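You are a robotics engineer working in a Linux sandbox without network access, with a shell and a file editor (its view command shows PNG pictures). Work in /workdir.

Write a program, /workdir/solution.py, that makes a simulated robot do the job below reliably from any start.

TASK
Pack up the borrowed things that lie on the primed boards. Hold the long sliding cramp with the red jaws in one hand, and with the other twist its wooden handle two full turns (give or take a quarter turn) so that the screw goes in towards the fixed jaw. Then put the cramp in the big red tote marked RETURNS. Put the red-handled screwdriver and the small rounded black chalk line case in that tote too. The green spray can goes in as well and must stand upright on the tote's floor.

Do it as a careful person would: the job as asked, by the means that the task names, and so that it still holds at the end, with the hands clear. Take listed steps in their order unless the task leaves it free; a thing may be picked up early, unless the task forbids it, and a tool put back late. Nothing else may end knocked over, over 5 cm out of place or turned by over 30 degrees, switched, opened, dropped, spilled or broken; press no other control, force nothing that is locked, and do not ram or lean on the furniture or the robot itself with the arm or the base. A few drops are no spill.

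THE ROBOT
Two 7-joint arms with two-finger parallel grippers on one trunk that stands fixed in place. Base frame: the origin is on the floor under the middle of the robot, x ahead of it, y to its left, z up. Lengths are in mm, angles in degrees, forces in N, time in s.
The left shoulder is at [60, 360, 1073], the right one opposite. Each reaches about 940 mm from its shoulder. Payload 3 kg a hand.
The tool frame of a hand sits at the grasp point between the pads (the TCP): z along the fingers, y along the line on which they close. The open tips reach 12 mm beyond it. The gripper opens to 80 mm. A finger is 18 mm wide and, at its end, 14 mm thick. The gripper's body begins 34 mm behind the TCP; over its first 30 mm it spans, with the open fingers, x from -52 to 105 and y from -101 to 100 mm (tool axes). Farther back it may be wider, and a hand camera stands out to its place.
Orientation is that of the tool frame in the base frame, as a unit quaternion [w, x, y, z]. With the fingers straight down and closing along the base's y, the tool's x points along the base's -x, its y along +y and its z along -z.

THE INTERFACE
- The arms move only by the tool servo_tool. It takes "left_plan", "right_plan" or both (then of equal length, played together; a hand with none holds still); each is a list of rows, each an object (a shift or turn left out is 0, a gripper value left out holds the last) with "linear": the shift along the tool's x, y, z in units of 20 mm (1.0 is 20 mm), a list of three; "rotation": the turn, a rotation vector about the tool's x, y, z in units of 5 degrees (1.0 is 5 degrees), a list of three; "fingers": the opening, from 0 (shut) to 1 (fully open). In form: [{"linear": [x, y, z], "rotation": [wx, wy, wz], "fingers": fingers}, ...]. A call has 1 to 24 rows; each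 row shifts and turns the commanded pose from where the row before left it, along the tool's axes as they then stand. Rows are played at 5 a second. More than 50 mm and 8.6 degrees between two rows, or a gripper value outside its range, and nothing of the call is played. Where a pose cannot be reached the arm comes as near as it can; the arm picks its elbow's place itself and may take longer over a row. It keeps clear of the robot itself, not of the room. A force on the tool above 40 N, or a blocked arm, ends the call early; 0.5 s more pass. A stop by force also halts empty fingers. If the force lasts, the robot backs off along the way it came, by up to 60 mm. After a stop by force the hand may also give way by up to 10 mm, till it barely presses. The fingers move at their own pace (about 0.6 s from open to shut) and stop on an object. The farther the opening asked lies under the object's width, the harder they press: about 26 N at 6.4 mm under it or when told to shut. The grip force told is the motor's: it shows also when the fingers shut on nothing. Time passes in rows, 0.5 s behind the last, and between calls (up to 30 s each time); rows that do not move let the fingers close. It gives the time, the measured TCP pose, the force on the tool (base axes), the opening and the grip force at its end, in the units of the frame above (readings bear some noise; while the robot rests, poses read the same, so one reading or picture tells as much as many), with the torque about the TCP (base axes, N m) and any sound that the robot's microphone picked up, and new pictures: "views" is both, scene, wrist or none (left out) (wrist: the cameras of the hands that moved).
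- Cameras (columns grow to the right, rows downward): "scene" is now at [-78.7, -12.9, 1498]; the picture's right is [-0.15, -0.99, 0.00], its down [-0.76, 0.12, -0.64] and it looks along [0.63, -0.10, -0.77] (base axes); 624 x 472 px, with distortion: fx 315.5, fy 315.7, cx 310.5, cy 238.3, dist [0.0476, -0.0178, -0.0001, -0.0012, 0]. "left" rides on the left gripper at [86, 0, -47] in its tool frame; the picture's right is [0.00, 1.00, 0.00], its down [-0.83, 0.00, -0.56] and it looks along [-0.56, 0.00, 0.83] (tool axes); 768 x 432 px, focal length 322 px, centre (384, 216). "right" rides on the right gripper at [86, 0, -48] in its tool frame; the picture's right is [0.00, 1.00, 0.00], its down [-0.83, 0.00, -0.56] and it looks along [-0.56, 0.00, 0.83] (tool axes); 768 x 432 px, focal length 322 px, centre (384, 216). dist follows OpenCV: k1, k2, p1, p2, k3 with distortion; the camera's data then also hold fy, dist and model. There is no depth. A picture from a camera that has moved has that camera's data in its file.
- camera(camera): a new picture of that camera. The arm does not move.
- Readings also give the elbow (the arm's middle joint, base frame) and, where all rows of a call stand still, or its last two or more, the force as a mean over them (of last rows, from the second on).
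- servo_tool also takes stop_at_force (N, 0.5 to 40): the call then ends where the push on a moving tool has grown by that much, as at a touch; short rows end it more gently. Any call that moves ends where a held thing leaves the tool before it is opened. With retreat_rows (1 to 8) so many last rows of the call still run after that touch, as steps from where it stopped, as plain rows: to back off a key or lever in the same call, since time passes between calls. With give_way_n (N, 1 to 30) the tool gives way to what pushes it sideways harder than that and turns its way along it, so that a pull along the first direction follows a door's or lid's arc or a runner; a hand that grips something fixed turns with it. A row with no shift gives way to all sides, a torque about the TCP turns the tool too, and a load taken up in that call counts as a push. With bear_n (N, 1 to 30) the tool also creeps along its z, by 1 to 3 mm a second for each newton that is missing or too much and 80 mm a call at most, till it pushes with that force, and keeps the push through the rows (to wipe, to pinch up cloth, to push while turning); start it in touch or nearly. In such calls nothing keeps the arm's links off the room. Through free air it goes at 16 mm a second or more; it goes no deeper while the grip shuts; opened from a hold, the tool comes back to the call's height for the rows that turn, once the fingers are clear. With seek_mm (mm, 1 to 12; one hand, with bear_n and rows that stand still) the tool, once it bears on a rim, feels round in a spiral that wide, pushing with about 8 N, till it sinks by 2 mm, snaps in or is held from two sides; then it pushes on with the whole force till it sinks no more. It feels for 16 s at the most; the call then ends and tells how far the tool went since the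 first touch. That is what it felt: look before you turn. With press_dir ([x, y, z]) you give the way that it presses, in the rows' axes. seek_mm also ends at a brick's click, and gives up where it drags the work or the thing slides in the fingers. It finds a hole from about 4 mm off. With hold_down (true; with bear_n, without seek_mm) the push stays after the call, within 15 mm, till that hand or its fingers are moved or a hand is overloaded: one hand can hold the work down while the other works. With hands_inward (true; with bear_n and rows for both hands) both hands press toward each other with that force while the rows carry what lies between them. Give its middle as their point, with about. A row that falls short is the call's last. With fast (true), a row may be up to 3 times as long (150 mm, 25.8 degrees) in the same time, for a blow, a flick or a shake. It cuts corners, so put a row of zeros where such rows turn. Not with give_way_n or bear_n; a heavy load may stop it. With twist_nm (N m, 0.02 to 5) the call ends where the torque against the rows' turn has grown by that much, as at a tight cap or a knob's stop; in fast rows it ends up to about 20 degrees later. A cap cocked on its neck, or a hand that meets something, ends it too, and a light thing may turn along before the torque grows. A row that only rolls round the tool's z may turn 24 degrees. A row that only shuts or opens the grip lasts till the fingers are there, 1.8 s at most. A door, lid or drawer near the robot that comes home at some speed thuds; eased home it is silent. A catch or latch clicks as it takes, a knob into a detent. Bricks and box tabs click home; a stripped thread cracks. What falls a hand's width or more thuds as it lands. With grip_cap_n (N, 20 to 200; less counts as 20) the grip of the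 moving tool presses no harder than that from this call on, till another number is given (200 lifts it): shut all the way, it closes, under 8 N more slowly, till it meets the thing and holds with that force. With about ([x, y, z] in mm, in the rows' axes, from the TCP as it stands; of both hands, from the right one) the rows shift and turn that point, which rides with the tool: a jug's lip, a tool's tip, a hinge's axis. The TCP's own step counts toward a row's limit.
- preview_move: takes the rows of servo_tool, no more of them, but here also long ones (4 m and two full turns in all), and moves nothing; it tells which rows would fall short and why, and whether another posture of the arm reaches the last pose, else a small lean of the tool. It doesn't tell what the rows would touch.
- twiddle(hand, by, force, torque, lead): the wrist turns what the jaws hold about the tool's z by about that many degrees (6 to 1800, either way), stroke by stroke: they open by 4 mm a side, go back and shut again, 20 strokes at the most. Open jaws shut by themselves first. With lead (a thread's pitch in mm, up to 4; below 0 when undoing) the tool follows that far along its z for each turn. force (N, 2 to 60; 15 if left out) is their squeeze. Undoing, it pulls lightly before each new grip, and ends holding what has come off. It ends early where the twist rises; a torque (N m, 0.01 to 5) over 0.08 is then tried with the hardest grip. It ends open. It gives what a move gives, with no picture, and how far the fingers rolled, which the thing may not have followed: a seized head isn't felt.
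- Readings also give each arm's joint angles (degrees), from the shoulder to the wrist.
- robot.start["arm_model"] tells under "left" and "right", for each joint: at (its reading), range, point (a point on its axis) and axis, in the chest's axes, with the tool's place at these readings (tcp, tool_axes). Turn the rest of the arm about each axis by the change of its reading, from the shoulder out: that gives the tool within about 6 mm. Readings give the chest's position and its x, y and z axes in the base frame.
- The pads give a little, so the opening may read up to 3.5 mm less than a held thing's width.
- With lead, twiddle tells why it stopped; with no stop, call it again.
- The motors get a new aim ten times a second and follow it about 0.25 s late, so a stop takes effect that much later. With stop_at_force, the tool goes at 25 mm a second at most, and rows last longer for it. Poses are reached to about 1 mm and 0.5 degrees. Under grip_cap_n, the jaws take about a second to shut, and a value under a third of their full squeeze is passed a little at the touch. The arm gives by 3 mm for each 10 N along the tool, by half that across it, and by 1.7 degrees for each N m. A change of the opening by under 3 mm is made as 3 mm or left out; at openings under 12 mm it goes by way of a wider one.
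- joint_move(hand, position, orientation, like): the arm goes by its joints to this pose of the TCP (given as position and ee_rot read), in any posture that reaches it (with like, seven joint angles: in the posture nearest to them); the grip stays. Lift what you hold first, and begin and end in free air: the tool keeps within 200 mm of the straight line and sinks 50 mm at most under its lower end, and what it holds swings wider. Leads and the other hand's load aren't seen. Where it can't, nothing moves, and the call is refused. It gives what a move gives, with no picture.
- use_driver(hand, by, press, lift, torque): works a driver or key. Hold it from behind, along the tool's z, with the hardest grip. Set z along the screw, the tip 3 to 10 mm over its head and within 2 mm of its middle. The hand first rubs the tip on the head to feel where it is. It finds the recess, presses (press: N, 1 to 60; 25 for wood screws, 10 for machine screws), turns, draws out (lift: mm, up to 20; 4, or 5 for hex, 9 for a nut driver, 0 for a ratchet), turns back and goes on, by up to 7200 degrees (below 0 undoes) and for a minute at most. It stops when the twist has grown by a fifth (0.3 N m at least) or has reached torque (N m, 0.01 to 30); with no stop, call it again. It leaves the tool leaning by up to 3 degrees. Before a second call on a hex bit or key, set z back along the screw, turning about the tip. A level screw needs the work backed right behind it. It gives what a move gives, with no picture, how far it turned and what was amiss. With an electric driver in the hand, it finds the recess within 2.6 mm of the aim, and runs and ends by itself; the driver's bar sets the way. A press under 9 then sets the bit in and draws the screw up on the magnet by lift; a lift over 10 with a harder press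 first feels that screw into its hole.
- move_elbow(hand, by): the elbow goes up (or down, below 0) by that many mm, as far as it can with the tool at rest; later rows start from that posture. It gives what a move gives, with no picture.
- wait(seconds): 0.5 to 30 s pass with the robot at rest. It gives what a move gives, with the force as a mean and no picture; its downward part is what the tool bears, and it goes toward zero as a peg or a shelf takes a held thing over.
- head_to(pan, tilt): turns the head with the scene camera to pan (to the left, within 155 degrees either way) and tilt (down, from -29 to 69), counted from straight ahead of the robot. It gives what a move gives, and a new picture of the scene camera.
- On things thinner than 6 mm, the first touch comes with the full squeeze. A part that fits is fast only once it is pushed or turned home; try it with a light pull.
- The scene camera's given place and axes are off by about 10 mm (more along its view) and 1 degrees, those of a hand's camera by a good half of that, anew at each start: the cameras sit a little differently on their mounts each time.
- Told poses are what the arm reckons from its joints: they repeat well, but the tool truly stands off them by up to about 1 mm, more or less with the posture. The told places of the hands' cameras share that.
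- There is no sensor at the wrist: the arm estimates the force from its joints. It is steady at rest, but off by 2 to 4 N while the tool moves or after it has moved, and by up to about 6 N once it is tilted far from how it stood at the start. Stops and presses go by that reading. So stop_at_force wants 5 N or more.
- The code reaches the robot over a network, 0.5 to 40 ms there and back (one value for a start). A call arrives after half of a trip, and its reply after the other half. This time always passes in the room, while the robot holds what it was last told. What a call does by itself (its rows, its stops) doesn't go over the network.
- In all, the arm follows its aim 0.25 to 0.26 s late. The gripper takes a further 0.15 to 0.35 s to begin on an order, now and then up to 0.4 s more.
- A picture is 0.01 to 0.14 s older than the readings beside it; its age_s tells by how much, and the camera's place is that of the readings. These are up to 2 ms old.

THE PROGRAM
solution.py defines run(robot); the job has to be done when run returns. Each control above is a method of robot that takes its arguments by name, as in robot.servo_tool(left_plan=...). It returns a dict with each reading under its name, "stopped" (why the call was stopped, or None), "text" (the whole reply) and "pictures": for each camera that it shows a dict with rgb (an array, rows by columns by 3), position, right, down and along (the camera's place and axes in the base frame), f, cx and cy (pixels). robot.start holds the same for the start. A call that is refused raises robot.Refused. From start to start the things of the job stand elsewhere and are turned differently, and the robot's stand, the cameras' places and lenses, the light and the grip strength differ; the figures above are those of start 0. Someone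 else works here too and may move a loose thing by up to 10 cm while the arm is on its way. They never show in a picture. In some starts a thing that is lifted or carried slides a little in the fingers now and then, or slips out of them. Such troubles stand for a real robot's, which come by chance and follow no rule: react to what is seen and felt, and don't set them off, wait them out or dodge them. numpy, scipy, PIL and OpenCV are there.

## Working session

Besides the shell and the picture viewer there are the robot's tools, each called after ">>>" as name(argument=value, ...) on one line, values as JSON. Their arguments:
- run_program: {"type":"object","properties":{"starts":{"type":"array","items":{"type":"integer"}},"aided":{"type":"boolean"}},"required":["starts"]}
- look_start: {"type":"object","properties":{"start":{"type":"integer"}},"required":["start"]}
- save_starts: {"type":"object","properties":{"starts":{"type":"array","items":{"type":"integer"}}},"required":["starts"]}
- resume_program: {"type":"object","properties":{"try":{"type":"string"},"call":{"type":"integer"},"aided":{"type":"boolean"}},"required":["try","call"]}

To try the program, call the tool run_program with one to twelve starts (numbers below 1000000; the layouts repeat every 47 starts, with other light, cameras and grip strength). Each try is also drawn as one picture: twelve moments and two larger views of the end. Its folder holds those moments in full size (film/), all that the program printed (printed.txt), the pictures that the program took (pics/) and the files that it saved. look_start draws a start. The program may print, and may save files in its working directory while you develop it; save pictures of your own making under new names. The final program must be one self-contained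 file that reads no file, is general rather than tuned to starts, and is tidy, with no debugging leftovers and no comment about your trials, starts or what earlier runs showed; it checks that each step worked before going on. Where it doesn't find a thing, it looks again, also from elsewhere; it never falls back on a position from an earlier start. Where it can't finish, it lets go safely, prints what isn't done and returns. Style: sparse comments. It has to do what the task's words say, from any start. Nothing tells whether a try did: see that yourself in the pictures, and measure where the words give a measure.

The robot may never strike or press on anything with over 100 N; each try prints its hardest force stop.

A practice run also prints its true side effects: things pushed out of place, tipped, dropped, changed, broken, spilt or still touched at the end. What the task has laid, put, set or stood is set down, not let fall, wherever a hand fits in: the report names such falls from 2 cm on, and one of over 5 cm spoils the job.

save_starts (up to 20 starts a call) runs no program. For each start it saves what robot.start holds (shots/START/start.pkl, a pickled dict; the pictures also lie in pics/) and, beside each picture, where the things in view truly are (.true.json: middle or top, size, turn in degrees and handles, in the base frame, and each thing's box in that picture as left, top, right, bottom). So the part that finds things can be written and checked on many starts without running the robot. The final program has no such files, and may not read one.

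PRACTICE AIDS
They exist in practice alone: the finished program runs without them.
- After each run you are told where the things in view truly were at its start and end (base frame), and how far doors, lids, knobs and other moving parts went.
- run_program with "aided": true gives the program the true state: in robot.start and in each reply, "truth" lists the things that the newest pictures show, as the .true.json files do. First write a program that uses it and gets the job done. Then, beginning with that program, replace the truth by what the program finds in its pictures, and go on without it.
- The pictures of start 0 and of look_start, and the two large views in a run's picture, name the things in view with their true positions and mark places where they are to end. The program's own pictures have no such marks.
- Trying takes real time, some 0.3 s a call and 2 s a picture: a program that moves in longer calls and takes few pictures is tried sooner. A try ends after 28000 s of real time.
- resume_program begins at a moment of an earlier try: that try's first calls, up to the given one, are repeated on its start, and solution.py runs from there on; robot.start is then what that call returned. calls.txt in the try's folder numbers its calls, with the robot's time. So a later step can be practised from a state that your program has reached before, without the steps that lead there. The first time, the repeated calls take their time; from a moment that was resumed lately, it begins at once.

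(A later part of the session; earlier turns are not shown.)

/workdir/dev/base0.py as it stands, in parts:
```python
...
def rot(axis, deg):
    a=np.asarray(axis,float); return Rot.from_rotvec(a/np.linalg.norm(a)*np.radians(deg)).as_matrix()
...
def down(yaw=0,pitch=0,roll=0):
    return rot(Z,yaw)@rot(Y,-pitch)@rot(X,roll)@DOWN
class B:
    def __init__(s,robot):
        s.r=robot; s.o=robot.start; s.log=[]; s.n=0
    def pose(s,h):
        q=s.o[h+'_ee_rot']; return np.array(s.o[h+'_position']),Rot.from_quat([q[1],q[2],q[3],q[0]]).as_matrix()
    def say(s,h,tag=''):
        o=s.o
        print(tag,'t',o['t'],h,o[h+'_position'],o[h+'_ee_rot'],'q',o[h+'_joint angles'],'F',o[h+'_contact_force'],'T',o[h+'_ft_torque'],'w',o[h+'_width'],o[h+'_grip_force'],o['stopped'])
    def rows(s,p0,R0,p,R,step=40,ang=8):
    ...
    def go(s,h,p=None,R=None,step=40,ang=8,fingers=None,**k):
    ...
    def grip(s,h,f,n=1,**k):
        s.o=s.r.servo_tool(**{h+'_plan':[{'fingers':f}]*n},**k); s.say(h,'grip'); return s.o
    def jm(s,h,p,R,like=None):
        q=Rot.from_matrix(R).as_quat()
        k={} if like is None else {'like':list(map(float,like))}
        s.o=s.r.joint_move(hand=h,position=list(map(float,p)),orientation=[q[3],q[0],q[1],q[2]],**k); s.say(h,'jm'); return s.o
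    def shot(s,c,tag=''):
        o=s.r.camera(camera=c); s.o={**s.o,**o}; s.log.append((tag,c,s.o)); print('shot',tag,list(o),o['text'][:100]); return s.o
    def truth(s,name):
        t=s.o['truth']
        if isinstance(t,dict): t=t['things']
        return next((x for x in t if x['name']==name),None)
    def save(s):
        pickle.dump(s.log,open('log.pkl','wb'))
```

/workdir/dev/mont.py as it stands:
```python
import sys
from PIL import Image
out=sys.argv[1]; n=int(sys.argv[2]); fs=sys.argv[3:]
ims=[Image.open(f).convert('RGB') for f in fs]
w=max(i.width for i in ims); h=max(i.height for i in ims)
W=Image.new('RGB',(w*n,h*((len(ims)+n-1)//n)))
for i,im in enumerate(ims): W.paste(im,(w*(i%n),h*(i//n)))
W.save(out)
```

```bash
cd /workdir; cut -c1-330 runs/006_start0/printed.txt | grep -v '^shot'; ls runs/006_start0/film runs/006_start0/pics | grep -v json | tr '\n' ' '
```

```text
go err 1.0 t 1.8 left [449.9, 479.1, 1250.3] [-0.001, 0.0, 1.0, -0.002] q [-2.7, -27.2, -10.9, 119.1, -4.8, 87.7, -12.3] F [-1.3, -1.1, 3.1] T [0.12, -0.08, -0.05] w 80.1 0.1 None
jm t 5.6 right [396.0, 205.9, 1075.5] [0.0, 0.998, -0.065, 0.001] q [42.8, 20.3, 19.5, 91.8, -7.2, 69.1, -108.8] F [-0.2, -0.1, -0.6] T [-0.08, -0.11, -0.11] w 80.1 0.1 None
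go err 0.8 t 7.3 right [396.3, 206.0, 866.3] [-0.001, 0.998, -0.065, 0.001] q [45.6, 34.6, 15.1, 102.1, -12.3, 44.8, -105.6] F [0.2, -1.5, 1.2] T [0.2, -0.05, -0.21] w 43.9 0.1 None
go err 1.2 t 8.8 right [396.0, 205.1, 824.6] [0.0, 0.998, -0.065, 0.001] q [46.1, 38.9, 14.3, 101.8, -13.9, 40.9, -104.6] F [0.0, 0.2, 0.8] T [0.11, 0.04, -0.02] w 43.9 0.2 None
pre t 9.8 right [396.3, 205.0, 824.7] [0.0, 0.998, -0.065, 0.001] q [46.0, 38.9, 14.3, 101.8, -13.9, 40.9, -104.6] F [0.2, 0.3, 0.8] T [0.11, 0.05, -0.02] w 43.9 0.0 None
grip t 10.9 right [396.2, 204.8, 824.6] [0.0, 0.998, -0.067, 0.001] q [46.1, 38.9, 14.3, 101.8, -13.8, 40.9, -104.5] F [0.1, 0.0, 0.5] T [0.01, 0.1, -0.01] w 17.9 26.2 None
grip t 12.0 right [396.3, 204.8, 824.6] [0.0, 0.998, -0.067, 0.001] q [46.1, 38.9, 14.3, 101.8, -13.9, 40.9, -104.4] F [-0.2, -0.7, 0.7] T [0.04, 0.19, 0.03] w 17.9 25.9 None
go err 0.5 t 13.3 right [396.5, 205.9, 855.1] [0.002, 0.998, -0.066, -0.001] q [46.5, 35.6, 14.0, 101.9, -11.7, 44.0, -105.9] F [0.8, -0.7, -5.9] T [-0.01, 0.24, -0.13] w 17.9 25.7 None
lifted t 14.8 right [396.2, 206.4, 855.4] [0.001, 0.998, -0.066, 0.0] q [46.6, 35.7, 14.0, 101.8, -11.7, 44.1, -105.9] F [0.8, 0.0, -5.4] T [-0.08, 0.06, 0.0] w 17.9 26.0 None
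[{'name': 'sliding cramp', 'centre': [401.0, 236.0, 853.0], 'size': [421.0, 85.0, 22.0], 'yaw': 172.0, 'tilt': 8, 'foot_top_z': [812.0, 894.0]}, {'name': 'sliding cramp handle', 'centre': [276.0, 281.0, 871.0], 'moves': 'turns', 'axis': [0.98, -0.13, -0.14], 'pivot': [315.0, 276.0, 865.0], 'now': 0.0, 'shut_open': [0.0, 2880.0]}
zero t 15.5 right [396.2, 206.4, 855.4] [0.001, 0.998, -0.066, -0.001] q [46.6, 35.7, 14.0, 101.8, -11.7, 44.1, -105.9] F [0.6, -0.1, -5.4] T [-0.08, 0.06, -0.01] w 17.9 25.7 None
zero t 16.2 right [396.2, 206.4, 855.4] [0.001, 0.998, -0.066, 0.0] q [46.6, 35.7, 14.0, 101.8, -11.7, 44.1, -105.9] F [0.7, 0.1, -5.5] T [-0.09, 0.07, 0.0] w 17.9 26.2 None
zero t 16.9 right [396.3, 206.4, 855.4] [0.001, 0.998, -0.066, 0.0] q [46.6, 35.7, 14.0, 101.8, -11.7, 44.1, -105.9] F [0.7, 0.1, -5.5] T [-0.08, 0.06, 0.01] w 17.9 27.0 None
go err 1.5 t 18.6 right [396.3, 204.3, 1025.3] [0.002, 0.998, -0.065, -0.002] q [43.4, 22.3, 18.2, 96.2, -7.5, 63.1, -108.7] F [0.9, -1.2, -5.1] T [0.07, 0.23, -0.05] w 17.9 25.4 None
go err 1.2 t 21.2 right [399.2, 45.1, 1021.3] [-0.307, 0.732, -0.563, 0.23] q [37.6, -7.4, 12.8, 142.6, -76.8, 23.1, 13.6] F [0.7, -0.6, -5.6] T [0.41, 0.4, 0.1] w 17.9 26.1 None
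posed t 22.7 right [399.0, 45.4, 1021.4] [-0.306, 0.732, -0.563, 0.231] q [37.7, -7.4, 12.8, 142.6, -76.6, 23.3, 13.5] F [0.3, -1.1, -5.2] T [0.29, 0.39, -0.07] w 17.9 26.0 None
[{'name': 'sliding cramp', 'centre': [422.0, 51.0, 1040.0], 'size': [421.0, 85.0, 22.0], 'yaw': 131.0, 'tilt': 54, 'foot_top_z': [919.0, 1162.0]}, {'name': 'sliding cramp handle', 'centre': [363.0, 147.0, 1113.0], 'moves': 'turns', 'axis': [0.6, -0.69, -0.4], 'pivot': [387.0, 119.0, 1097.0], 'now': 0.0, 'shut_open': [0.0, 2880.0
jm t 24.3 left [401.1, 198.1, 1139.7] [-0.002, 0.61, 0.792, 0.002] q [25.3, -32.7, 0.2, 140.2, -0.2, 72.7, -49.7] F [0.4, -0.1, 2.3] T [0.07, -0.02, -0.05] w 79.8 0.1 None
[{'name': 'sliding cramp', 'centre': [422.0, 51.0, 1041.0], 'size': [421.0, 85.0, 22.0], 'yaw': 131.0, 'tilt': 54, 'foot_top_z': [920.0, 1162.0]}, {'name': 'sliding cramp handle', 'centre': [363.0, 146.0, 1113.0], 'moves': 'turns', 'axis': [0.6, -0.69, -0.4], 'pivot': [387.0, 119.0, 1097.0], 'now': 0.0, 'shut_open': [0.0, 2880.0
runs/006_start0/film: 00_0s.png 01_6s.png 02_6s.png 03_11s.png 04_16s.png 05_16s.png 06_23s.png 07_23s.png 08_23s.png 09_24s.png 10_24s.png 11_24s.png  runs/006_start0/pics: 000_left.png 000_right.png 000_scene.png 012_right.png 021_right.png 022_scene.png 024_left.png 025_scene.png 
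```

View /workdir/runs/006_start0/film.png

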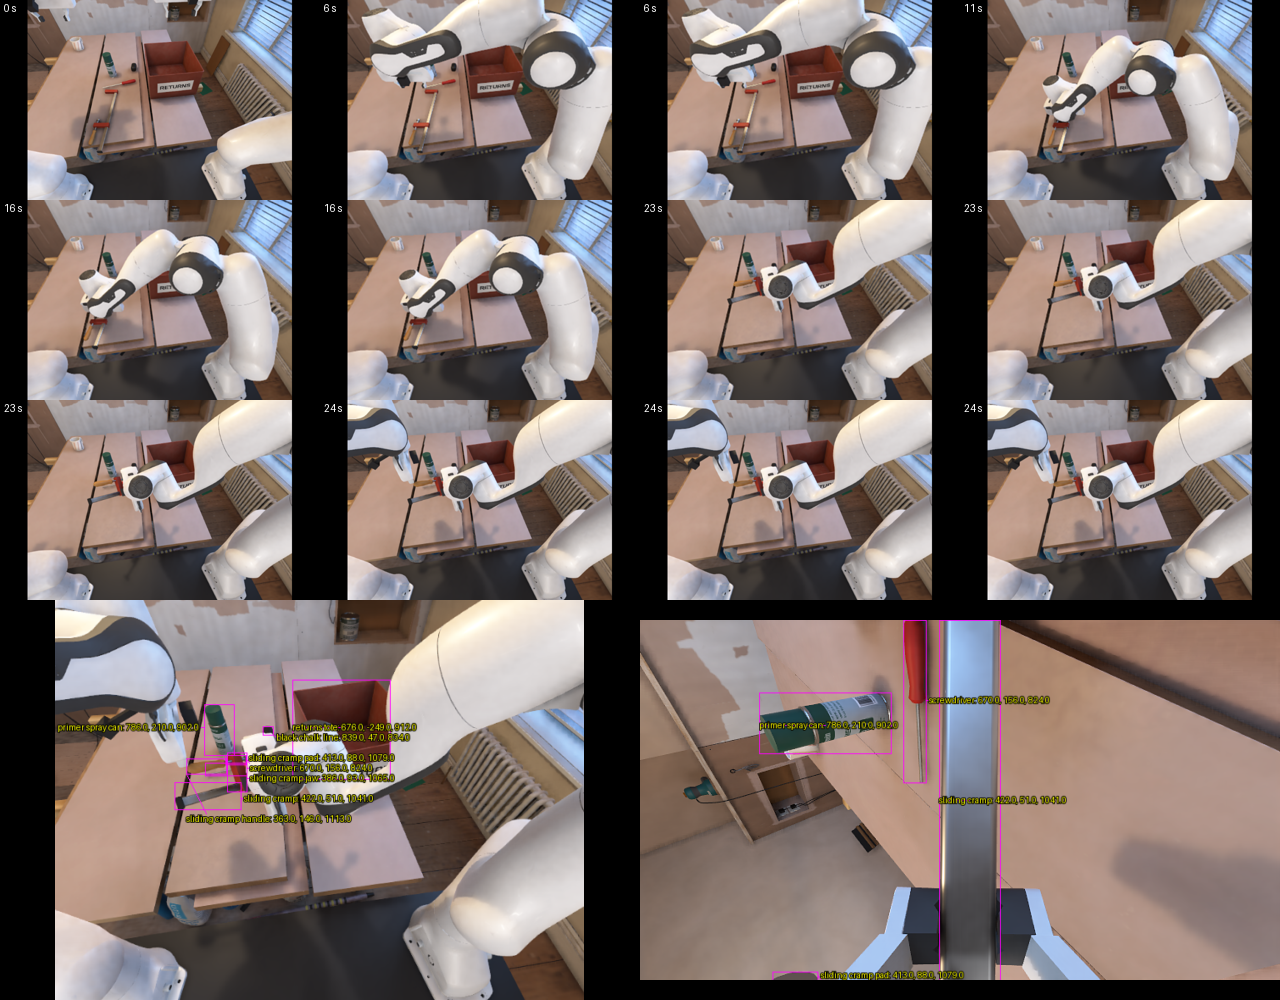

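```bash
cd /workdir/dev && sed -i "s/; print('shot',tag,list(o),o\['text'\]\[:100\])//; s/^        print(tag,'t'/        if s.verbose: print(tag,'t'/; s/s.log=\[\]; s.n=0/s.log=[]; s.n=0; s.verbose=True/" base0.py && cat > e3.py <<'E'
def cramp(b,cam='scene'):
    b.shot(cam); c=b.truth('sliding cramp'); h=b.truth('sliding cramp handle')
    return c,h
def run(robot):
    b=B(robot); b.verbose=False
    Th=np.array([X,-Y,-Z]).T
    b.go('left',[450,480,1250],down())
    first=True
    for ug in (-10,-20,-30,-40,-50,-60):
        c,h=cramp(b); P=np.array(c['centre']); ax=-np.array(h['axis']); Rc=rot(Z,np.degrees(np.arctan2(ax[1],ax[0])))
        g=P+Rc@[ug,27.5,2.5]
        if first: b.jm('right',g+[0,0,250],Rc@Th,[20,0,30,110,0,80,40]); first=False
        b.go('right',g+[0,0,40],Rc@Th,fingers=0.55)
        b.go('right',g,step=10)
        b.grip('right',0); b.grip('right',0,2)
        b.go('right',g+[0,0,50],step=10)
        for k in range(3):
            c,h=cramp(b); print(ug,b.o['t'],c['centre'],c['tilt'],h['centre'],h['axis'],b.o['right_width'],b.o['right_contact_force'],b.o['right_ft_torque'])
            b.o=robot.wait(seconds=3)
        b.shot('right')
        b.go('right',g,step=10); b.grip('right',0.55); b.go('right',g+[0,0,40])
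    b.save()
E
cat base0.py e3.py > ../solution.py
```

```text
(no output)
```

>>> run_program(starts=[2], aided=true)

```text
start 2: the program ran to its end; ended at 131 s after 98 calls; force stops 0; side effects: none; picture: runs/007_start2/film.png
truly, at the start (base frame, mm): sliding cramp middle [417.0, 103.0, 823.0], turned -175.0 degrees; sliding cramp handle middle [284.0, 120.0, 823.0], turned to 0.0 degrees (shut 0.0, open 2880.0); returns tote middle [680.0, -210.0, 912.0], turned -90.0 degrees; screwdriver middle [649.0, 271.0, 825.0], turned -168.0 degrees; black chalk line middle [814.0, 83.0, 834.0], turned 33.0 degrees; primer spray can middle [814.0, 298.0, 902.0], turned -175.0 degrees; tote top [680.0, -210.0, 816.0], turned -90.0 degrees
truly, at the end (base frame, mm): sliding cramp middle [417.0, 120.0, 823.0], turned -174.0 degrees; sliding cramp handle middle [284.0, 135.0, 823.0], turned to 0.0 degrees (shut 0.0, open 2880.0); returns tote middle [680.0, -210.0, 912.0], turned -90.0 degrees; screwdriver middle [651.0, 266.0, 824.0], turned -168.0 degrees; black chalk line middle [814.0, 83.0, 834.0], turned 33.0 degrees; primer spray can middle [814.0, 298.0, 902.0], turned -175.0 degrees; sliding cramp pad middle [367.0, 143.0, 823.0], slid to 0.0 (shut 0.0, open 16.0); sliding cramp jaw middle [356.0, 114.0, 823.0], slid to 0.0 (shut 0.0, open 205.0); pine bearer middle [640.0, 310.0, 727.0], turned -90.0 degrees; primed board middle [835.0, 110.0, 768.0], turned -90.0 degrees; primed board middle [873.0, 170.0, 797.0], turned -90.0 degrees
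truly, parts that move: sliding cramp handle turns from 0 (shut) to 2880 (open) degrees: 0 at the start, 0 to 0 on the way, 0 at the end; sliding cramp jaw slides from 0 (shut) to 205 (open) mm: 0 at the start, 0 to 0 on the way, 0 at the end; sliding cramp pad slides from 0 (shut) to 16 (open) mm: 0 at the start, 0 to 0 on the way, 0 at the end
-10 10.9 [417.0, 105.0, 872.0] 2 [284.0, 121.0, 876.0] [1.0, 0.09, -0.03] 17.9 [-1.4, 1.1, -7.2] [-0.28, 0.05, -0.15]
-10 14.5 [417.0, 106.0, 872.0] 2 [284.0, 122.0, 876.0] [1.0, 0.09, -0.04] 17.9 [-1.3, 0.1, -6.9] [-0.09, -0.03, -0.14]
-10 18.1 [417.0, 106.0, 872.0] 2 [284.0, 122.0, 876.0] [1.0, 0.09, -0.04] 17.9 [-1.2, 0.1, -6.9] [-0.08, -0.02, -0.13]
-20 31.9 [416.0, 109.0, 874.0] 0 [284.0, 126.0, 874.0] [1.0, 0.09, 0.0] 17.9 [0.3, 0.3, -7.3] [-0.13, 0.03, -0.1]
-20 35.5 [416.0, 109.0, 874.0] 0 [284.0, 126.0, 874.0] [1.0, 0.09, 0.0] 17.9 [0.2, 0.2, -7.3] [-0.13, 0.01, -0.11]
-20 39.1 [416.0, 109.0, 874.0] 0 [284.0, 126.0, 874.0] [1.0, 0.09, 0.0] 17.9 [0.3, 0.3, -7.3] [-0.13, 0.03, -0.12]
-30 53.5 [416.0, 111.0, 874.0] 0 [283.0, 126.0, 874.0] [1.0, 0.09, 0.0] 17.9 [0.3, 0.7, -6.6] [-0.13, 0.09, -0.12]
-30 57.1 [416.0, 111.0, 874.0] 0 [283.0, 127.0, 874.0] [1.0, 0.09, 0.0] 17.9 [0.2, 0.7, -6.5] [-0.15, 0.09, -0.11]
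-30 60.6 [416.0, 111.0, 874.0] 0 [283.0, 127.0, 874.0] [1.0, 0.09, 0.0] 17.9 [0.2, 0.7, -6.5] [-0.13, 0.07, -0.11]
-40 74.8 [416.0, 115.0, 872.0] 0 [283.0, 130.0, 872.0] [1.0, 0.09, 0.0] 17.9 [0.6, 0.7, -6.2] [-0.19, 0.11, 0.01]
-40 78.4 [416.0, 115.0, 873.0] 0 [284.0, 130.0, 873.0] [1.0, 0.09, 0.0] 17.9 [0.0, 1.0, -5.6] [-0.16, 0.0, 0.03]
-40 82.0 [416.0, 115.0, 873.0] 0 [284.0, 130.0, 873.0] [1.0, 0.09, 0.0] 17.9 [0.1, 0.9, -5.6] [-0.14, 0.02, 0.04]
-50 95.9 [418.0, 118.0, 872.0] 0 [286.0, 133.0, 872.0] [1.0, 0.09, 0.0] 17.9 [-1.2, 0.2, -7.0] [-0.12, -0.17, 0.1]
-50 99.5 [418.0, 118.0, 872.0] 0 [286.0, 133.0, 872.0] [1.0, 0.1, 0.0] 17.9 [-1.3, 0.2, -6.6] [-0.13, -0.17, 0.1]
-50 103.1 [418.0, 118.0, 872.0] 0 [286.0, 133.0, 872.0] [1.0, 0.1, 0.0] 17.9 [-1.3, 0.2, -6.7] [-0.12, -0.19, 0.1]
-60 116.7 [417.0, 120.0, 871.0] 1 [284.0, 135.0, 869.0] [1.0, 0.1, 0.01] 17.9 [-0.2, 0.5, -6.8] [0.04, -0.13, 0.09]
-60 120.3 [417.0, 120.0, 871.0] 1 [285.0, 135.0, 869.0] [1.0, 0.1, 0.01] 17.9 [-0.7, 0.5, -6.6] [-0.05, -0.17, 0.11]
-60 123.9 [417.0, 120.0, 871.0] 1 [285.0, 135.0, 869.0] [1.0, 0.1, 0.01] 17.9 [-0.6, 0.5, -6.7] [-0.02, -0.18, 0.1]
```

```bash
cd /workdir/dev && cat > e2.py <<'E'
def state(b,tag):
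    b.shot('scene'); c=b.truth('sliding cramp'); h=b.truth('sliding cramp handle'); j=b.truth('sliding cramp jaw')
    p,R=b.pose('right')
    if h: print(tag,b.o['t'],'turn',h['now'],'handle in holder',R.T@(np.array(h['centre'])-p),np.round(R.T@h['axis'],2)*100,j and j['now'],'FL',b.o['left_contact_force'],'FR',b.o['right_contact_force'],b.o['left_width'],b.o['stopped'])
    else: print(tag,'no handle')
def run(robot):
    b=B(robot); b.verbose=False
    c=b.truth('sliding cramp'); P=np.array(c['centre']); Rc=rot(Z,c['yaw']+0.4)
    Th=np.array([-X,Y,-Z]).T; ug=-36
    b.go('left',[450,480,1250],down())
    g=P+Rc@[ug,28.5,2.5]
    b.jm('right',g+[0,0,250],Rc@Th,[20,0,30,110,0,80,-140])
    b.go('right',g+[0,0,40],fingers=0.55)
    b.go('right',g,step=10)
    b.grip('right',0)
    b.grip('right',0,2)
    b.go('right',g+[0,0,30],step=10); state(b,'lift')
    b.go('right',g+[0,0,240]); state(b,'high')
    Rc=rot(Z,105)@rot(X,-45); P=np.array([420,70,1060.])
    b.go('right',P+Rc@[ug,28.5,2.5],Rc@Th); state(b,'posed')
    p,R=b.pose('right'); Rc=R@Th.T; P=p-Rc@[ug,28.5,2.5]
    def tw(a):
        a=np.radians(a); z=np.array([0,np.sin(a),-np.cos(a)]); return Rc@np.array([X,np.cross(z,X),z]).T
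    pt=P+Rc@[148,-28,0]
    def inspect():
        R=Rc@rot(Y,-34)@np.array([X,-Y,-Z]).T
        R=Rc@rot(X,30)@rot(Y,-20)@np.array([X,-Y,-Z]).T
        b.go('left',pt-tw(30)@[0,0,90],tw(30)); b.shot('left','insp')
    b.jm('left',pt-tw(45)@[0,0,80],tw(45),[10,10,0,120,20,100,-70])
    inspect()
    b.go('left',pt-tw(20)@[0,0,40],tw(20),fingers=0.45)
    b.go('left',pt,tw(20),step=10); b.shot('left','at'); state(b,'at')
    for k in range(4):
        b.grip('left',0); state(b,'shut')
        b.go('left',pt,tw(110)); state(b,'turned'); b.say('left')
        b.grip('left',0.45); state(b,'open')
        b.go('left',pt,tw(20)); 
    b.go('left',pt-tw(20)@[0,0,40]); inspect(); state(b,'end')
    b.save()
E
cat base0.py e2.py > ../solution.py
```

```text
(no output)
```

>>> run_program(starts=[0], aided=true)

```text
start 0: the program ran to its end; ended at 58 s after 51 calls; force stops 0; side effects: sliding cramp1 is still touched; picture: runs/008_start0/film.png
truly, at the start (base frame, mm): sliding cramp middle [400.0, 233.0, 823.0], turned 172.0 degrees; sliding cramp handle middle [275.0, 278.0, 823.0], turned to 0.0 degrees (shut 0.0, open 2880.0); returns tote middle [680.0, -210.0, 912.0], turned -90.0 degrees; screwdriver middle [665.0, 155.0, 825.0], turned 102.0 degrees; black chalk line middle [839.0, 47.0, 834.0], turned 171.0 degrees; primer spray can middle [786.0, 210.0, 902.0], turned -129.0 degrees; tote top [680.0, -210.0, 816.0], turned -90.0 degrees
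truly, at the end (base frame, mm): sliding cramp middle [429.0, 69.0, 1011.0], turned 101.0 degrees; sliding cramp handle middle [424.0, 196.0, 973.0], turned to 0.9 degrees (shut 0.0, open 2880.0); returns tote middle [660.0, -207.0, 912.0], turned -86.0 degrees; screwdriver middle [670.0, 156.0, 824.0], turned 102.0 degrees; black chalk line middle [839.0, 47.0, 834.0], turned 171.0 degrees; primer spray can middle [786.0, 210.0, 902.0], turned -129.0 degrees; sliding cramp jaw middle [417.0, 127.0, 1002.0], slid to 0.7 (shut 0.0, open 205.0); sliding cramp pad middle [440.0, 115.0, 985.0], slid to 0.0 (shut 0.0, open 16.0)
truly, parts that move: sliding cramp handle turns from 0 (shut) to 2880 (open) degrees: 0 at the start, 0 to 0.9 on the way, 0.9 at the end; sliding cramp pad slides from 0 (shut) to 16 (open) mm: 0 at the start, 0 to 0 on the way, 0 at the end; sliding cramp jaw slides from 0 (shut) to 205 (open) mm: 0 at the start, 0 to 1 on the way, 0.7 at the end
lift 12.6 turn 0.0 handle in holder [-165.8  -58.4    2.1] [100.  -0.   0.] 0.0 FL [-0.8, -1.1, 1.4] FR [2.5, -0.5, -6.6] 80.1 None
high 14.3 turn 0.0 handle in holder [-165.7  -58.7    2.5] [100.  -0.  -0.] 0.0 FL [0.1, -1.5, 2.1] FR [2.3, -0.4, -8.0] 80.1 None
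posed 16.9 turn 0.0 handle in holder [-166.1  -58.1    3.4] [100.  -0.   0.] 0.0 FL [-1.0, -1.0, 2.4] FR [1.6, -0.2, -6.0] 80.1 None
at 22.4 turn 0.0 handle in holder [-166.5  -58.2    2.9] [100.   0.   1.] 0.0 FL [-3.2, -0.8, 2.7] FR [-0.7, -0.4, -4.5] 36.4 None
shut 24.0 turn 0.4 handle in holder [-166.8  -57.3    1.7] [100.  -1.   1.] 0.1 FL [-1.0, 0.8, 3.4] FR [-1.5, -1.4, -5.7] 19.2 None
turned 26.9 turn -0.0 handle in holder [-168.5  -45.2    8.6] [99.  0. 19.] 1.0 FL [3.0, -0.8, 0.6] FR [-2.9, -3.2, 3.0] 22.1 None
open 28.9 turn 0.0 handle in holder [-169.4  -41.6   13.2] [99. -0. 18.] 1.0 FL [1.3, -2.8, -1.7] FR [-2.0, 0.2, -0.1] 35.9 None
shut 33.1 turn 0.9 handle in holder [-155.9   10.7   87.4] [ 99.  -7. -13.] 1.0 FL [-1.7, 0.6, 0.6] FR [0.6, -0.9, -2.0] 0.0 None
turned 36.1 turn 0.9 handle in holder [-155.6    9.9   88.6] [ 99.  -6. -14.] 1.0 FL [1.2, -4.0, 1.9] FR [0.9, -1.0, -2.4] 0.0 None
open 37.6 turn 0.9 handle in holder [-155.6    9.8   88.2] [ 99.  -6. -14.] 0.9 FL [1.8, -3.5, 1.1] FR [2.1, -1.1, -3.0] 35.9 None
shut 41.6 turn 0.9 handle in holder [-155.5    9.8   88.4] [ 99.  -6. -14.] 0.9 FL [-2.6, 0.7, 3.1] FR [2.4, 0.0, -3.3] 0.0 None
turned 44.5 turn 0.9 handle in holder [-155.2    9.2   89.1] [ 99.  -6. -14.] 0.9 FL [1.8, -4.3, 2.4] FR [2.4, 0.5, -1.9] 0.0 None
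open 45.6 turn 0.9 handle in holder [-155.4    9.1   88.8] [ 99.  -6. -14.] 0.8 FL [1.8, -4.3, 2.3] FR [2.4, -0.2, -1.9] 35.9 None
shut 49.7 turn 0.9 handle in holder [-154.9    8.5   89.7] [ 99.  -5. -15.] 0.8 FL [-2.0, 0.2, 2.5] FR [1.7, -0.1, -2.4] 0.0 None
turned 52.6 turn 0.9 handle in holder [-155.     7.7   89.1] [ 99.  -5. -14.] 0.7 FL [1.7, -4.0, 1.2] FR [0.9, -0.9, -2.3] 0.0 None
open 53.7 turn 0.9 handle in holder [-155.     7.7   89.1] [ 99.  -5. -15.] 0.7 FL [1.1, -3.9, 0.8] FR [1.6, -1.4, -2.3] 35.9 None
end 58.5 turn 0.9 handle in holder [-155.6    6.9   89.9] [ 99.  -5. -14.] 0.7 FL [-2.0, -0.2, 0.9] FR [0.8, -0.7, -2.7] 35.9 None
```

```bash
cd /workdir; python3 - <<'E'
import pickle
L=pickle.load(open('runs/008_start0/log.pkl','rb'))
for tag,c,o in L:
    t=[x for x in o['truth'] if x['name']=='returns tote']
    print(o['t'],c,t and (t[0]['centre'],t[0]['yaw']),end=' | ')
E
cd dev; python3 - <<'E'
s=open('e2.py').read()
s=s.replace("b.go('left',pt-tw(20)@[0,0,40],tw(20),fingers=0.45)","b.go('left',pt-tw(110)@[0,0,40],tw(110),fingers=0.45)").replace("b.go('left',pt,tw(20),step=10)","b.go('left',pt,tw(110),step=10)")
s=s.replace("b.go('left',pt,tw(110)); state(b,'turned')","b.go('left',pt,tw(20)); state(b,'turned')").replace("        b.go('left',pt,tw(20)); \n","        if k<7: b.go('left',pt,tw(110)); \n").replace('range(4)','range(8)').replace('28.5','30').replace('[420,70,1060.]','[400,90,1060.]')
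open('e2.py','w').write(s)
E
cat base0.py e2.py > ../solution.py
```

```text
12.6 scene ([680.0, -210.0, 912.0], -90.0) | 14.3 scene ([680.0, -210.0, 912.0], -90.0) | 16.9 scene ([680.0, -210.0, 912.0], -90.0) | 19.5 left ([680.0, -210.0, 912.0], -90.0) | 22.4 left ([680.0, -210.0, 912.0], -90.0) | 22.4 scene ([680.0, -210.0, 912.0], -90.0) | 24.0 scene ([680.0, -210.0, 912.0], -90.0) | 26.9 scene ([680.0, -210.0, 912.0], -90.0) | 28.9 scene ([680.0, -210.0, 912.0], -90.0) | 33.1 scene ([664.0, -208.0, 912.0], -87.0) | 36.1 scene ([663.0, -208.0, 912.0], -87.0) | 37.6 scene ([663.0, -208.0, 912.0], -87.0) | 41.6 scene ([663.0, -208.0, 912.0], -87.0) | 44.5 scene ([662.0, -208.0, 912.0], -87.0) | 45.6 scene ([662.0, -208.0, 912.0], -87.0) | 49.7 scene ([661.0, -208.0, 912.0], -86.0) | 52.6 scene ([661.0, -207.0, 912.0], -86.0) | 53.7 scene ([661.0, -207.0, 912.0], -86.0) | 58.5 left ([660.0, -207.0, 912.0], -86.0) | 58.5 scene ([660.0, -207.0, 912.0], -86.0) | 
```

>>> run_program(starts=[0], aided=true)

```text
start 0: the program ran to its end; ended at 89 s after 78 calls; force stops 0; side effects: none; picture: runs/009_start0/film.png
truly, at the start (base frame, mm): sliding cramp middle [400.0, 233.0, 823.0], turned 172.0 degrees; sliding cramp handle middle [275.0, 278.0, 823.0], turned to 0.0 degrees (shut 0.0, open 2880.0); returns tote middle [680.0, -210.0, 912.0], turned -90.0 degrees; screwdriver middle [665.0, 155.0, 825.0], turned 102.0 degrees; black chalk line middle [839.0, 47.0, 834.0], turned 171.0 degrees; primer spray can middle [786.0, 210.0, 902.0], turned -129.0 degrees; tote top [680.0, -210.0, 816.0], turned -90.0 degrees
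truly, at the end (base frame, mm): sliding cramp middle [400.0, 233.0, 823.0], turned 172.0 degrees; sliding cramp handle middle [274.0, 278.0, 823.0], turned to 0.0 degrees (shut 0.0, open 2880.0); returns tote middle [680.0, -210.0, 912.0], turned -90.0 degrees; screwdriver middle [670.0, 156.0, 824.0], turned 102.0 degrees; black chalk line middle [839.0, 47.0, 834.0], turned 171.0 degrees; primer spray can middle [786.0, 210.0, 902.0], turned -129.0 degrees; sliding cramp jaw middle [340.0, 241.0, 823.0], slid to 0.0 (shut 0.0, open 205.0); sliding cramp pad middle [357.0, 267.0, 823.0], slid to 0.0 (shut 0.0, open 16.0)
truly, parts that move: sliding cramp handle turns from 0 (shut) to 2880 (open) degrees: 0 at the start, 0 to 0 on the way, 0 at the end; sliding cramp jaw slides from 0 (shut) to 205 (open) mm: 0 at the start, 0 to 0 on the way, 0 at the end; sliding cramp pad slides from 0 (shut) to 16 (open) mm: 0 at the start, 0 to 0 on the way, 0 at the end
.1, -0.6, 2.9] 35.9 None
shut 42.1 turn 0.0 handle in holder [-250.   189.8  118.9] [ 38. -65.  65.] 0.0 FL [0.8, -2.8, 1.7] FR [-0.9, -0.4, 2.4] 0.0 None
turned 45.0 turn 0.0 handle in holder [-250.   189.7  118.9] [ 38. -65.  65.] 0.0 FL [-3.6, 0.1, 3.0] FR [-0.8, 0.0, 1.6] 0.0 None
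open 46.1 turn 0.0 handle in holder [-250.1  189.8  118.8] [ 38. -65.  65.] 0.0 FL [-2.9, 0.5, 2.2] FR [0.2, 0.2, 2.1] 35.9 None
shut 50.4 turn 0.0 handle in holder [-250.1  189.8  118.8] [ 38. -65.  65.] 0.0 FL [1.5, -2.7, 2.0] FR [-0.2, 1.3, 0.8] 0.0 None
turned 53.3 turn 0.0 handle in holder [-249.7  189.9  118.8] [ 38. -65.  65.] 0.0 FL [-3.0, -0.5, 1.5] FR [-1.1, 0.9, 2.5] 0.0 None
open 54.5 turn 0.0 handle in holder [-250.1  189.8  118.8] [ 38. -65.  65.] 0.0 FL [-2.4, -1.2, 1.4] FR [-1.0, 0.2, 1.6] 35.9 None
shut 58.6 turn 0.0 handle in holder [-250.   189.8  118.9] [ 38. -65.  65.] 0.0 FL [0.2, -4.2, 1.7] FR [-1.1, 0.3, 0.8] 0.0 None
turned 61.8 turn 0.0 handle in holder [-249.9  189.8  118.8] [ 38. -65.  65.] 0.0 FL [-2.5, 0.8, 2.8] FR [-1.6, 1.0, 1.3] 0.0 None
open 62.9 turn 0.0 handle in holder [-250.1  189.8  118.8] [ 38. -65.  65.] 0.0 FL [-1.9, 1.3, 2.9] FR [-1.4, 1.4, 0.9] 35.9 None
shut 66.9 turn 0.0 handle in holder [-249.9  189.8  118.8] [ 38. -65.  65.] 0.0 FL [3.1, -3.8, 1.3] FR [-1.8, 0.6, 0.2] 0.0 None
turned 69.8 turn 0.0 handle in holder [-250.2  189.8  118.5] [ 38. -65.  65.] 0.0 FL [-2.7, 0.9, 3.6] FR [0.6, 1.6, 0.9] 0.0 None
open 71.0 turn 0.0 handle in holder [-250.1  189.8  118.8] [ 38. -65.  65.] 0.0 FL [-2.3, 1.6, 2.4] FR [0.7, 2.2, 1.0] 35.9 None
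shut 75.0 turn 0.0 handle in holder [-250.1  189.8  118.8] [ 38. -65.  65.] 0.0 FL [1.5, -4.4, 2.3] FR [-1.3, 0.4, -0.6] 0.0 None
turned 77.9 turn 0.0 handle in holder [-250.1  189.9  118.6] [ 38. -65.  65.] 0.0 FL [-1.4, -0.8, 1.5] FR [0.2, 0.6, 0.3] 0.0 None
open 79.2 turn 0.0 handle in holder [-250.1  189.8  118.8] [ 38. -65.  65.] 0.0 FL [-2.2, -0.1, 2.2] FR [-0.2, 0.7, 1.1] 35.9 None
shut 83.3 turn 0.0 handle in holder [-250.   189.8  118.9] [ 38. -65.  65.] 0.0 FL [1.0, -3.1, 1.4] FR [-1.7, -0.5, 1.6] 0.0 None
turned 86.2 turn 0.0 handle in holder [-250.   189.9  118.7] [ 38. -65.  65.] 0.0 FL [-2.9, 0.3, 1.2] FR [-1.9, -0.7, 2.0] 0.0 None
open 87.3 turn 0.0 handle in holder [-250.1  189.8  118.8] [ 38. -65.  65.] 0.0 FL [-3.1, 0.2, 1.4] FR [-2.2, -0.5, 1.6] 35.9 None
end 88.9 turn 0.0 handle in holder [-250.2  189.9  118.7] [ 38. -65.  65.] 0.0 FL [-1.3, -0.7, 3.3] FR [-1.6, 0.1, 2.6] 35.9 None
```

```bash
cd /workdir; head -5 runs/009_start0/printed.txt; head -14 runs/009_start0/calls.txt;  head -14 runs/008_start0/calls.txt; grep -n "go('right'\|g=P" solution.py
```

```text
lift 12.5 turn 0.0 handle in holder [-166.5  -57.7   32.1] [100.  -0.  -0.] 0.0 FL [-0.7, -0.5, 1.9] FR [2.0, -1.2, 0.3] 80.1 None
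high 14.2 turn 0.0 handle in holder [-167.   -57.5  242.7] [100.  -0.  -0.] 0.0 FL [-0.5, 0.0, 1.8] FR [2.3, -0.4, -1.7] 80.1 None
posed 16.9 turn 0.0 handle in holder [-249.5  190.5  118.4] [ 38. -65.  65.] 0.0 FL [-1.1, -1.0, 2.4] FR [0.5, -0.8, 1.1] 80.1 None
at 23.6 turn 0.0 handle in holder [-250.1  189.8  118.7] [ 38. -65.  65.] 0.0 FL [1.8, -3.7, 0.9] FR [-1.3, -1.3, 1.5] 36.4 None
shut 25.1 turn 0.0 handle in holder [-250.1  189.8  118.8] [ 38. -65.  65.] 0.0 FL [1.5, -3.9, 0.8] FR [-1.4, -1.3, 1.6] 0.0 None
1 1.8 s servo_tool
2 5.7 s joint_move
3 7.5 s servo_tool
4 8.8 s servo_tool
5 10.4 s servo_tool
6 11.3 s servo_tool
7 12.5 s servo_tool
8 12.5 s camera
9 14.2 s servo_tool
10 14.2 s camera
11 16.9 s servo_tool
12 16.9 s camera
13 18.6 s joint_move
14 19.5 s servo_tool
1 1.8 s servo_tool
2 5.6 s joint_move
3 7.5 s servo_tool
4 8.8 s servo_tool
5 10.4 s servo_tool
6 11.3 s servo_tool
7 12.6 s servo_tool
8 12.6 s camera
9 14.3 s servo_tool
10 14.3 s camera
11 16.9 s servo_tool
12 16.9 s camera
13 18.6 s joint_move
14 19.5 s servo_tool
60:    g=P+Rc@[ug,30,2.5]
62:    b.go('right',g+[0,0,40],fingers=0.55)
63:    b.go('right',g,step=10)
66:    b.go('right',g+[0,0,30],step=10); state(b,'lift')
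67:    b.go('right',g+[0,0,240]); state(b,'high')
69:    b.go('right',P+Rc@[ug,30,2.5],Rc@Th); state(b,'posed')
```

```bash
cd /workdir/dev && cat > e4.py <<'E'
def run(robot):
    b=B(robot); b.say('right'); print(robot.start['text'][-400:])
    b.shot('right')
    b.grip('right',0); print(b.o['text'][-200:]); b.shot('right')
    b.grip('right',0,2); b.shot('right')
    p,R=b.pose('right')
    for k in range(3):
        b.go('right',p+[0,0,5*k+5],step=10); b.shot('right'); print(b.truth('sliding cramp'))
E
cat base0.py e4.py > ../solution.py
```

```text
(no output)
```

>>> resume_program(try="runs/009_start0", call=4, aided=true)

```text
start 0: the program ran to its end; ended at 14 s after 11 calls; force stops 1, the hardest at 40 N; side effects: none; picture: runs/010_start0/film.png
truly, at the start (base frame, mm): sliding cramp middle [400.0, 233.0, 823.0], turned 172.0 degrees; sliding cramp handle middle [275.0, 278.0, 823.0], turned to 0.0 degrees (shut 0.0, open 2880.0); returns tote middle [680.0, -210.0, 912.0], turned -90.0 degrees; screwdriver middle [665.0, 155.0, 825.0], turned 102.0 degrees; black chalk line middle [839.0, 47.0, 834.0], turned 171.0 degrees; primer spray can middle [786.0, 210.0, 902.0], turned -129.0 degrees; tote top [680.0, -210.0, 816.0], turned -90.0 degrees
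truly, at the end (base frame, mm): sliding cramp middle [400.0, 234.0, 823.0], turned 172.0 degrees; sliding cramp handle middle [275.0, 279.0, 823.0], turned to 0.0 degrees (shut 0.0, open 2880.0); returns tote middle [680.0, -210.0, 912.0], turned -90.0 degrees; screwdriver middle [670.0, 156.0, 824.0], turned 102.0 degrees; black chalk line middle [839.0, 47.0, 834.0], turned 171.0 degrees; primer spray can middle [786.0, 210.0, 902.0], turned -129.0 degrees; sliding cramp jaw middle [340.0, 242.0, 823.0], slid to 0.0 (shut 0.0, open 205.0); sliding cramp pad middle [358.0, 268.0, 823.0], slid to 0.0 (shut 0.0, open 16.0); pine bearer middle [640.0, 310.0, 727.0], turned -90.0 degrees; primed board middle [835.0, 110.0, 768.0], turned -90.0 degrees; primed board middle [872.0, 170.0, 797.0], turned -90.0 degrees
truly, parts that move: sliding cramp handle turns from 0 (shut) to 2880 (open) degrees: 0 at the start, 0 to 0 on the way, 0 at the end; sliding cramp jaw slides from 0 (shut) to 205 (open) mm: 0 at the start, 0 to 0 on the way, 0 at the end; sliding cramp pad slides from 0 (shut) to 16 (open) mm: 0 at the start, 0 to 0 on the way, 0 at the end
 t 8.8 right [431.7, 198.0, 825.3] [-0.001, 0.998, -0.067, 0.0] q [43.9, 40.6, 13.8, 98.4, -13.3, 42.4, -108.0] F [0.0, 0.2, 1.7] T [0.22, 0.03, 0.07] w 43.9 0.1 None
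0, 0.2, 1.7]
right_ft_torque: [0.22, 0.03, 0.07]
right_width: 43.9
right_grip_force: 0.1
right_joint angles: [43.9, 40.6, 13.8, 98.4, -13.3, 42.4, -108.0]
right_elbow: [238.1, -161.1, 1261.0]
right joints allow a turn about the tool's z of: [260.0, -120.0]
chest position: [-0.0, -0.4, 1073.0]
chest axes: [[1.0, 0.0, 0.0001], [0.0, 1.0, 0.0001], [-0.0001, -0.0001, 1.0]]
head pan, tilt: [-8.6, 50.4]
grip t 10.5 right [431.7, 198.0, 825.5] [-0.001, 0.998, -0.067, 0.0] q [43.9, 40.6, 13.8, 98.4, -13.3, 42.5, -108.0] F [0.0, -0.3, 2.8] T [-0.07, 0.07, 0.07] w 17.9 26.4 None
261.0]
right joints allow a turn about the tool's z of: [260.0, -120.0]
chest position: [0.1, -0.3, 1073.0]
chest axes: [[1.0, 0.0, 0.0], [0.0, 1.0, 0.0], [0.0, 0.0, 1.0]]
head pan, tilt: [-8.6, 50.4]
grip t 11.4 right [431.7, 197.9, 825.5] [-0.001, 0.998, -0.067, 0.0] q [43.9, 40.6, 13.8, 98.4, -13.3, 42.5, -108.0] F [0.2, 0.6, 1.6] T [0.27, -0.03, 0.11] w 17.9 26.2 None
go err 2.5 t 12.1 right [431.3, 197.5, 828.1] [0.002, 0.998, -0.066, 0.0] q [43.9, 40.4, 13.9, 98.4, -13.3, 43.1, -108.0] F [1.5, 0.3, -4.3] T [-0.2, 0.12, -0.17] w 17.9 26.2 None
{'name': 'sliding cramp', 'centre': [400.0, 232.0, 825.0], 'size': [421.0, 85.0, 22.0], 'yaw': 172.0, 'tilt': 0, 'foot_top_z': [814.0, 836.0]}
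go err 2.7 t 13.4 right [431.8, 198.5, 838.1] [0.001, 0.998, -0.066, -0.001] q [43.6, 39.4, 14.3, 98.3, -13.0, 43.9, -108.2] F [1.2, -0.7, 0.7] T [0.21, 0.02, -0.03] w 3.9 0.6 stopped in row 1 (right hand): the force on the tool passed its limit at 40 N (the readings are from after the stop); the commanded pose is now the measured one
{'name': 'sliding cramp', 'centre': [400.0, 234.0, 823.0], 'size': [421.0, 85.0, 22.0], 'yaw': 172.0, 'tilt': 0, 'foot_top_z': [812.0, 834.0]}
go err 0.4 t 14.1 right [431.7, 197.7, 840.8] [0.0, 0.998, -0.066, 0.0] q [43.5, 39.0, 14.3, 98.6, -12.9, 44.1, -108.2] F [1.0, 0.3, -0.3] T [-0.08, 0.13, -0.19] w 3.9 0.1 None
{'name': 'sliding cramp', 'centre': [400.0, 234.0, 823.0], 'size': [421.0, 85.0, 22.0], 'yaw': 172.0, 'tilt': 0, 'foot_top_z': [812.0, 834.0]}
```

```bash
cd /workdir; python3 dev/mont.py pics/a.png 2 $(ls runs/010_start0/pics/*right.png | tail -6); ls runs/010_start0/pics/*right.png
```

```text
runs/010_start0/pics/006_right.png
runs/010_start0/pics/008_right.png
runs/010_start0/pics/011_right.png
runs/010_start0/pics/013_right.png
runs/010_start0/pics/015_right.png
runs/010_start0/pics/017_right.png
```

View /workdir/pics/a.png

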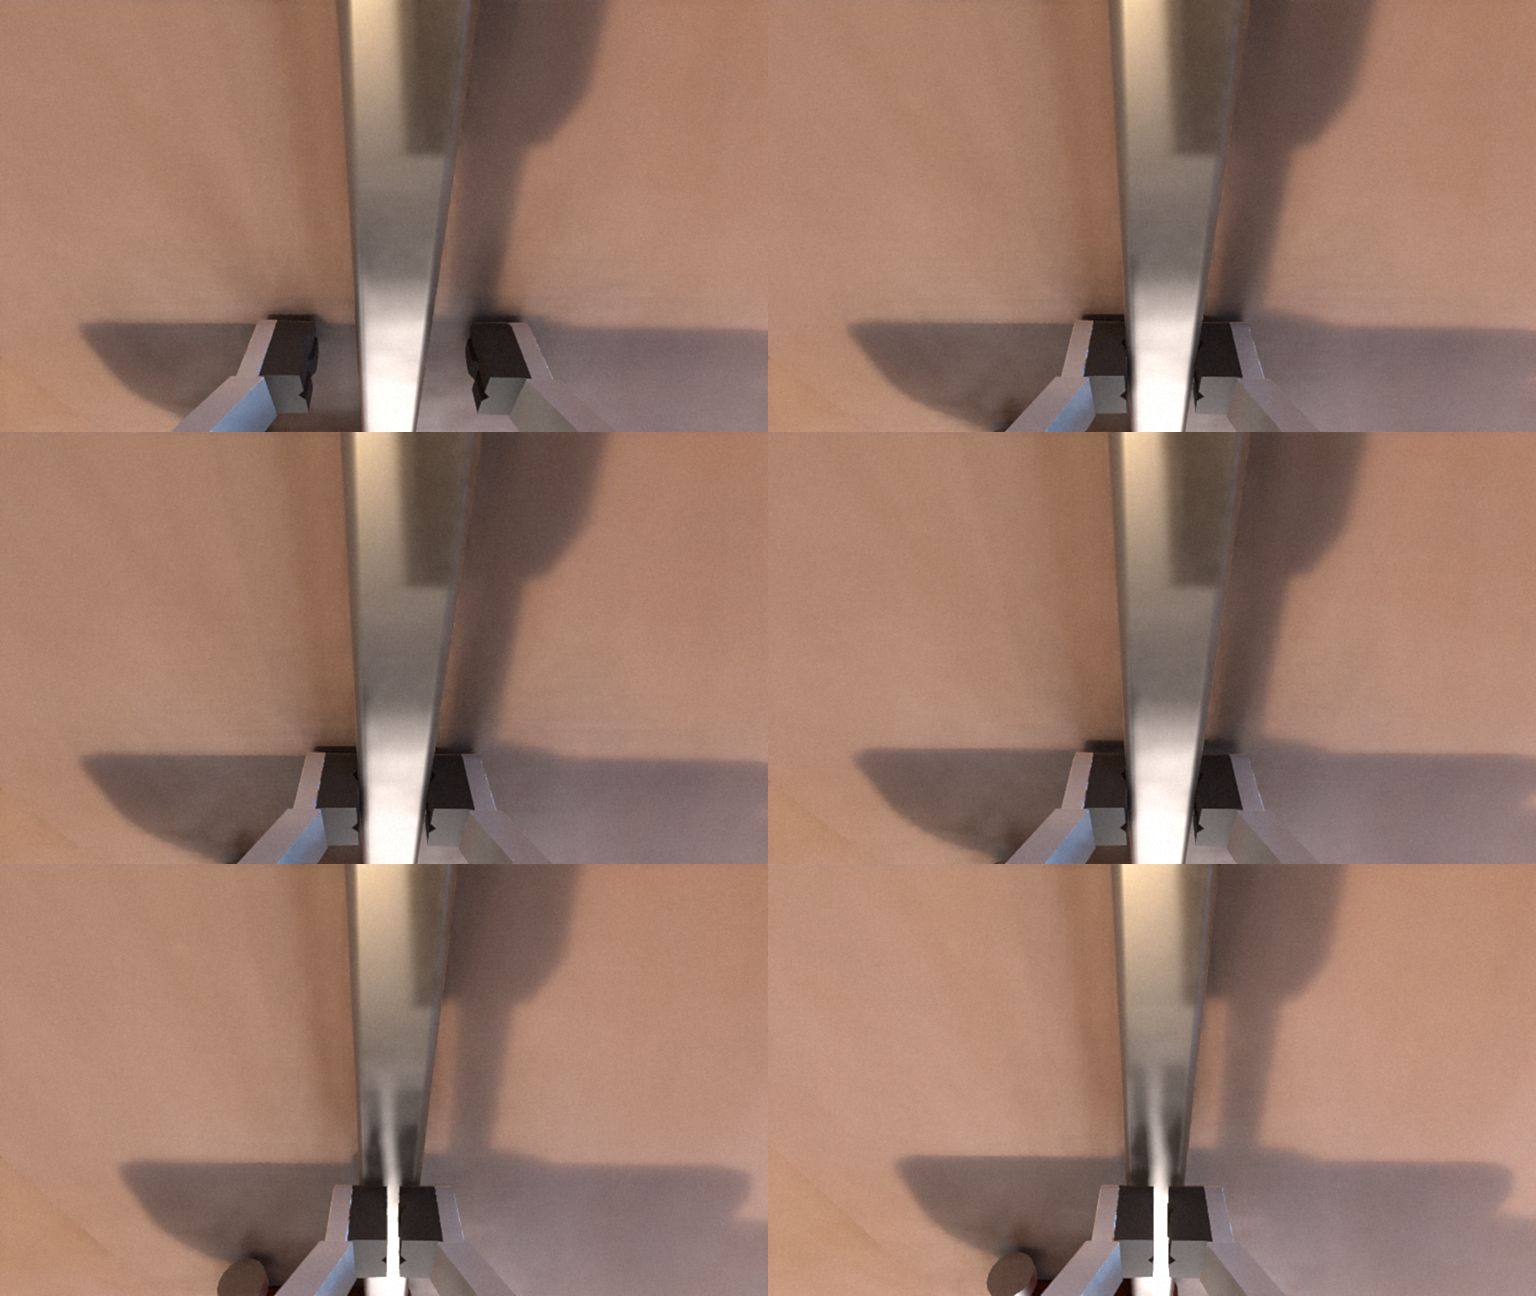

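```bash
cd /workdir/dev && python3 - <<'E'
s=open('e2.py').read()
a=s.index("    b.go('right',g+[0,0,40],fingers=0.55)"); e=s.index("    b.go('right',g+[0,0,240])")
s=s[:a]+"""    for k in range(3):
        b.go('right',g+[0,0,40],fingers=0.55)
        b.go('right',g,step=10)
        b.grip('right',0)
        b.grip('right',0,2)
        b.go('right',g+[0,0,30],step=10); print(b.o['stopped']); state(b,'lift')
        if b.o['right_width']>10: break
"""+s[e:]
s=s.replace("state(b,'open')","state(b,'open') if k%2 else 0").replace("state(b,'shut')","state(b,'shut') if k<2 else 0")
open('e2.py','w').write(s)
E
cat base0.py e2.py > ../solution.py
```

```text
(no output)
```

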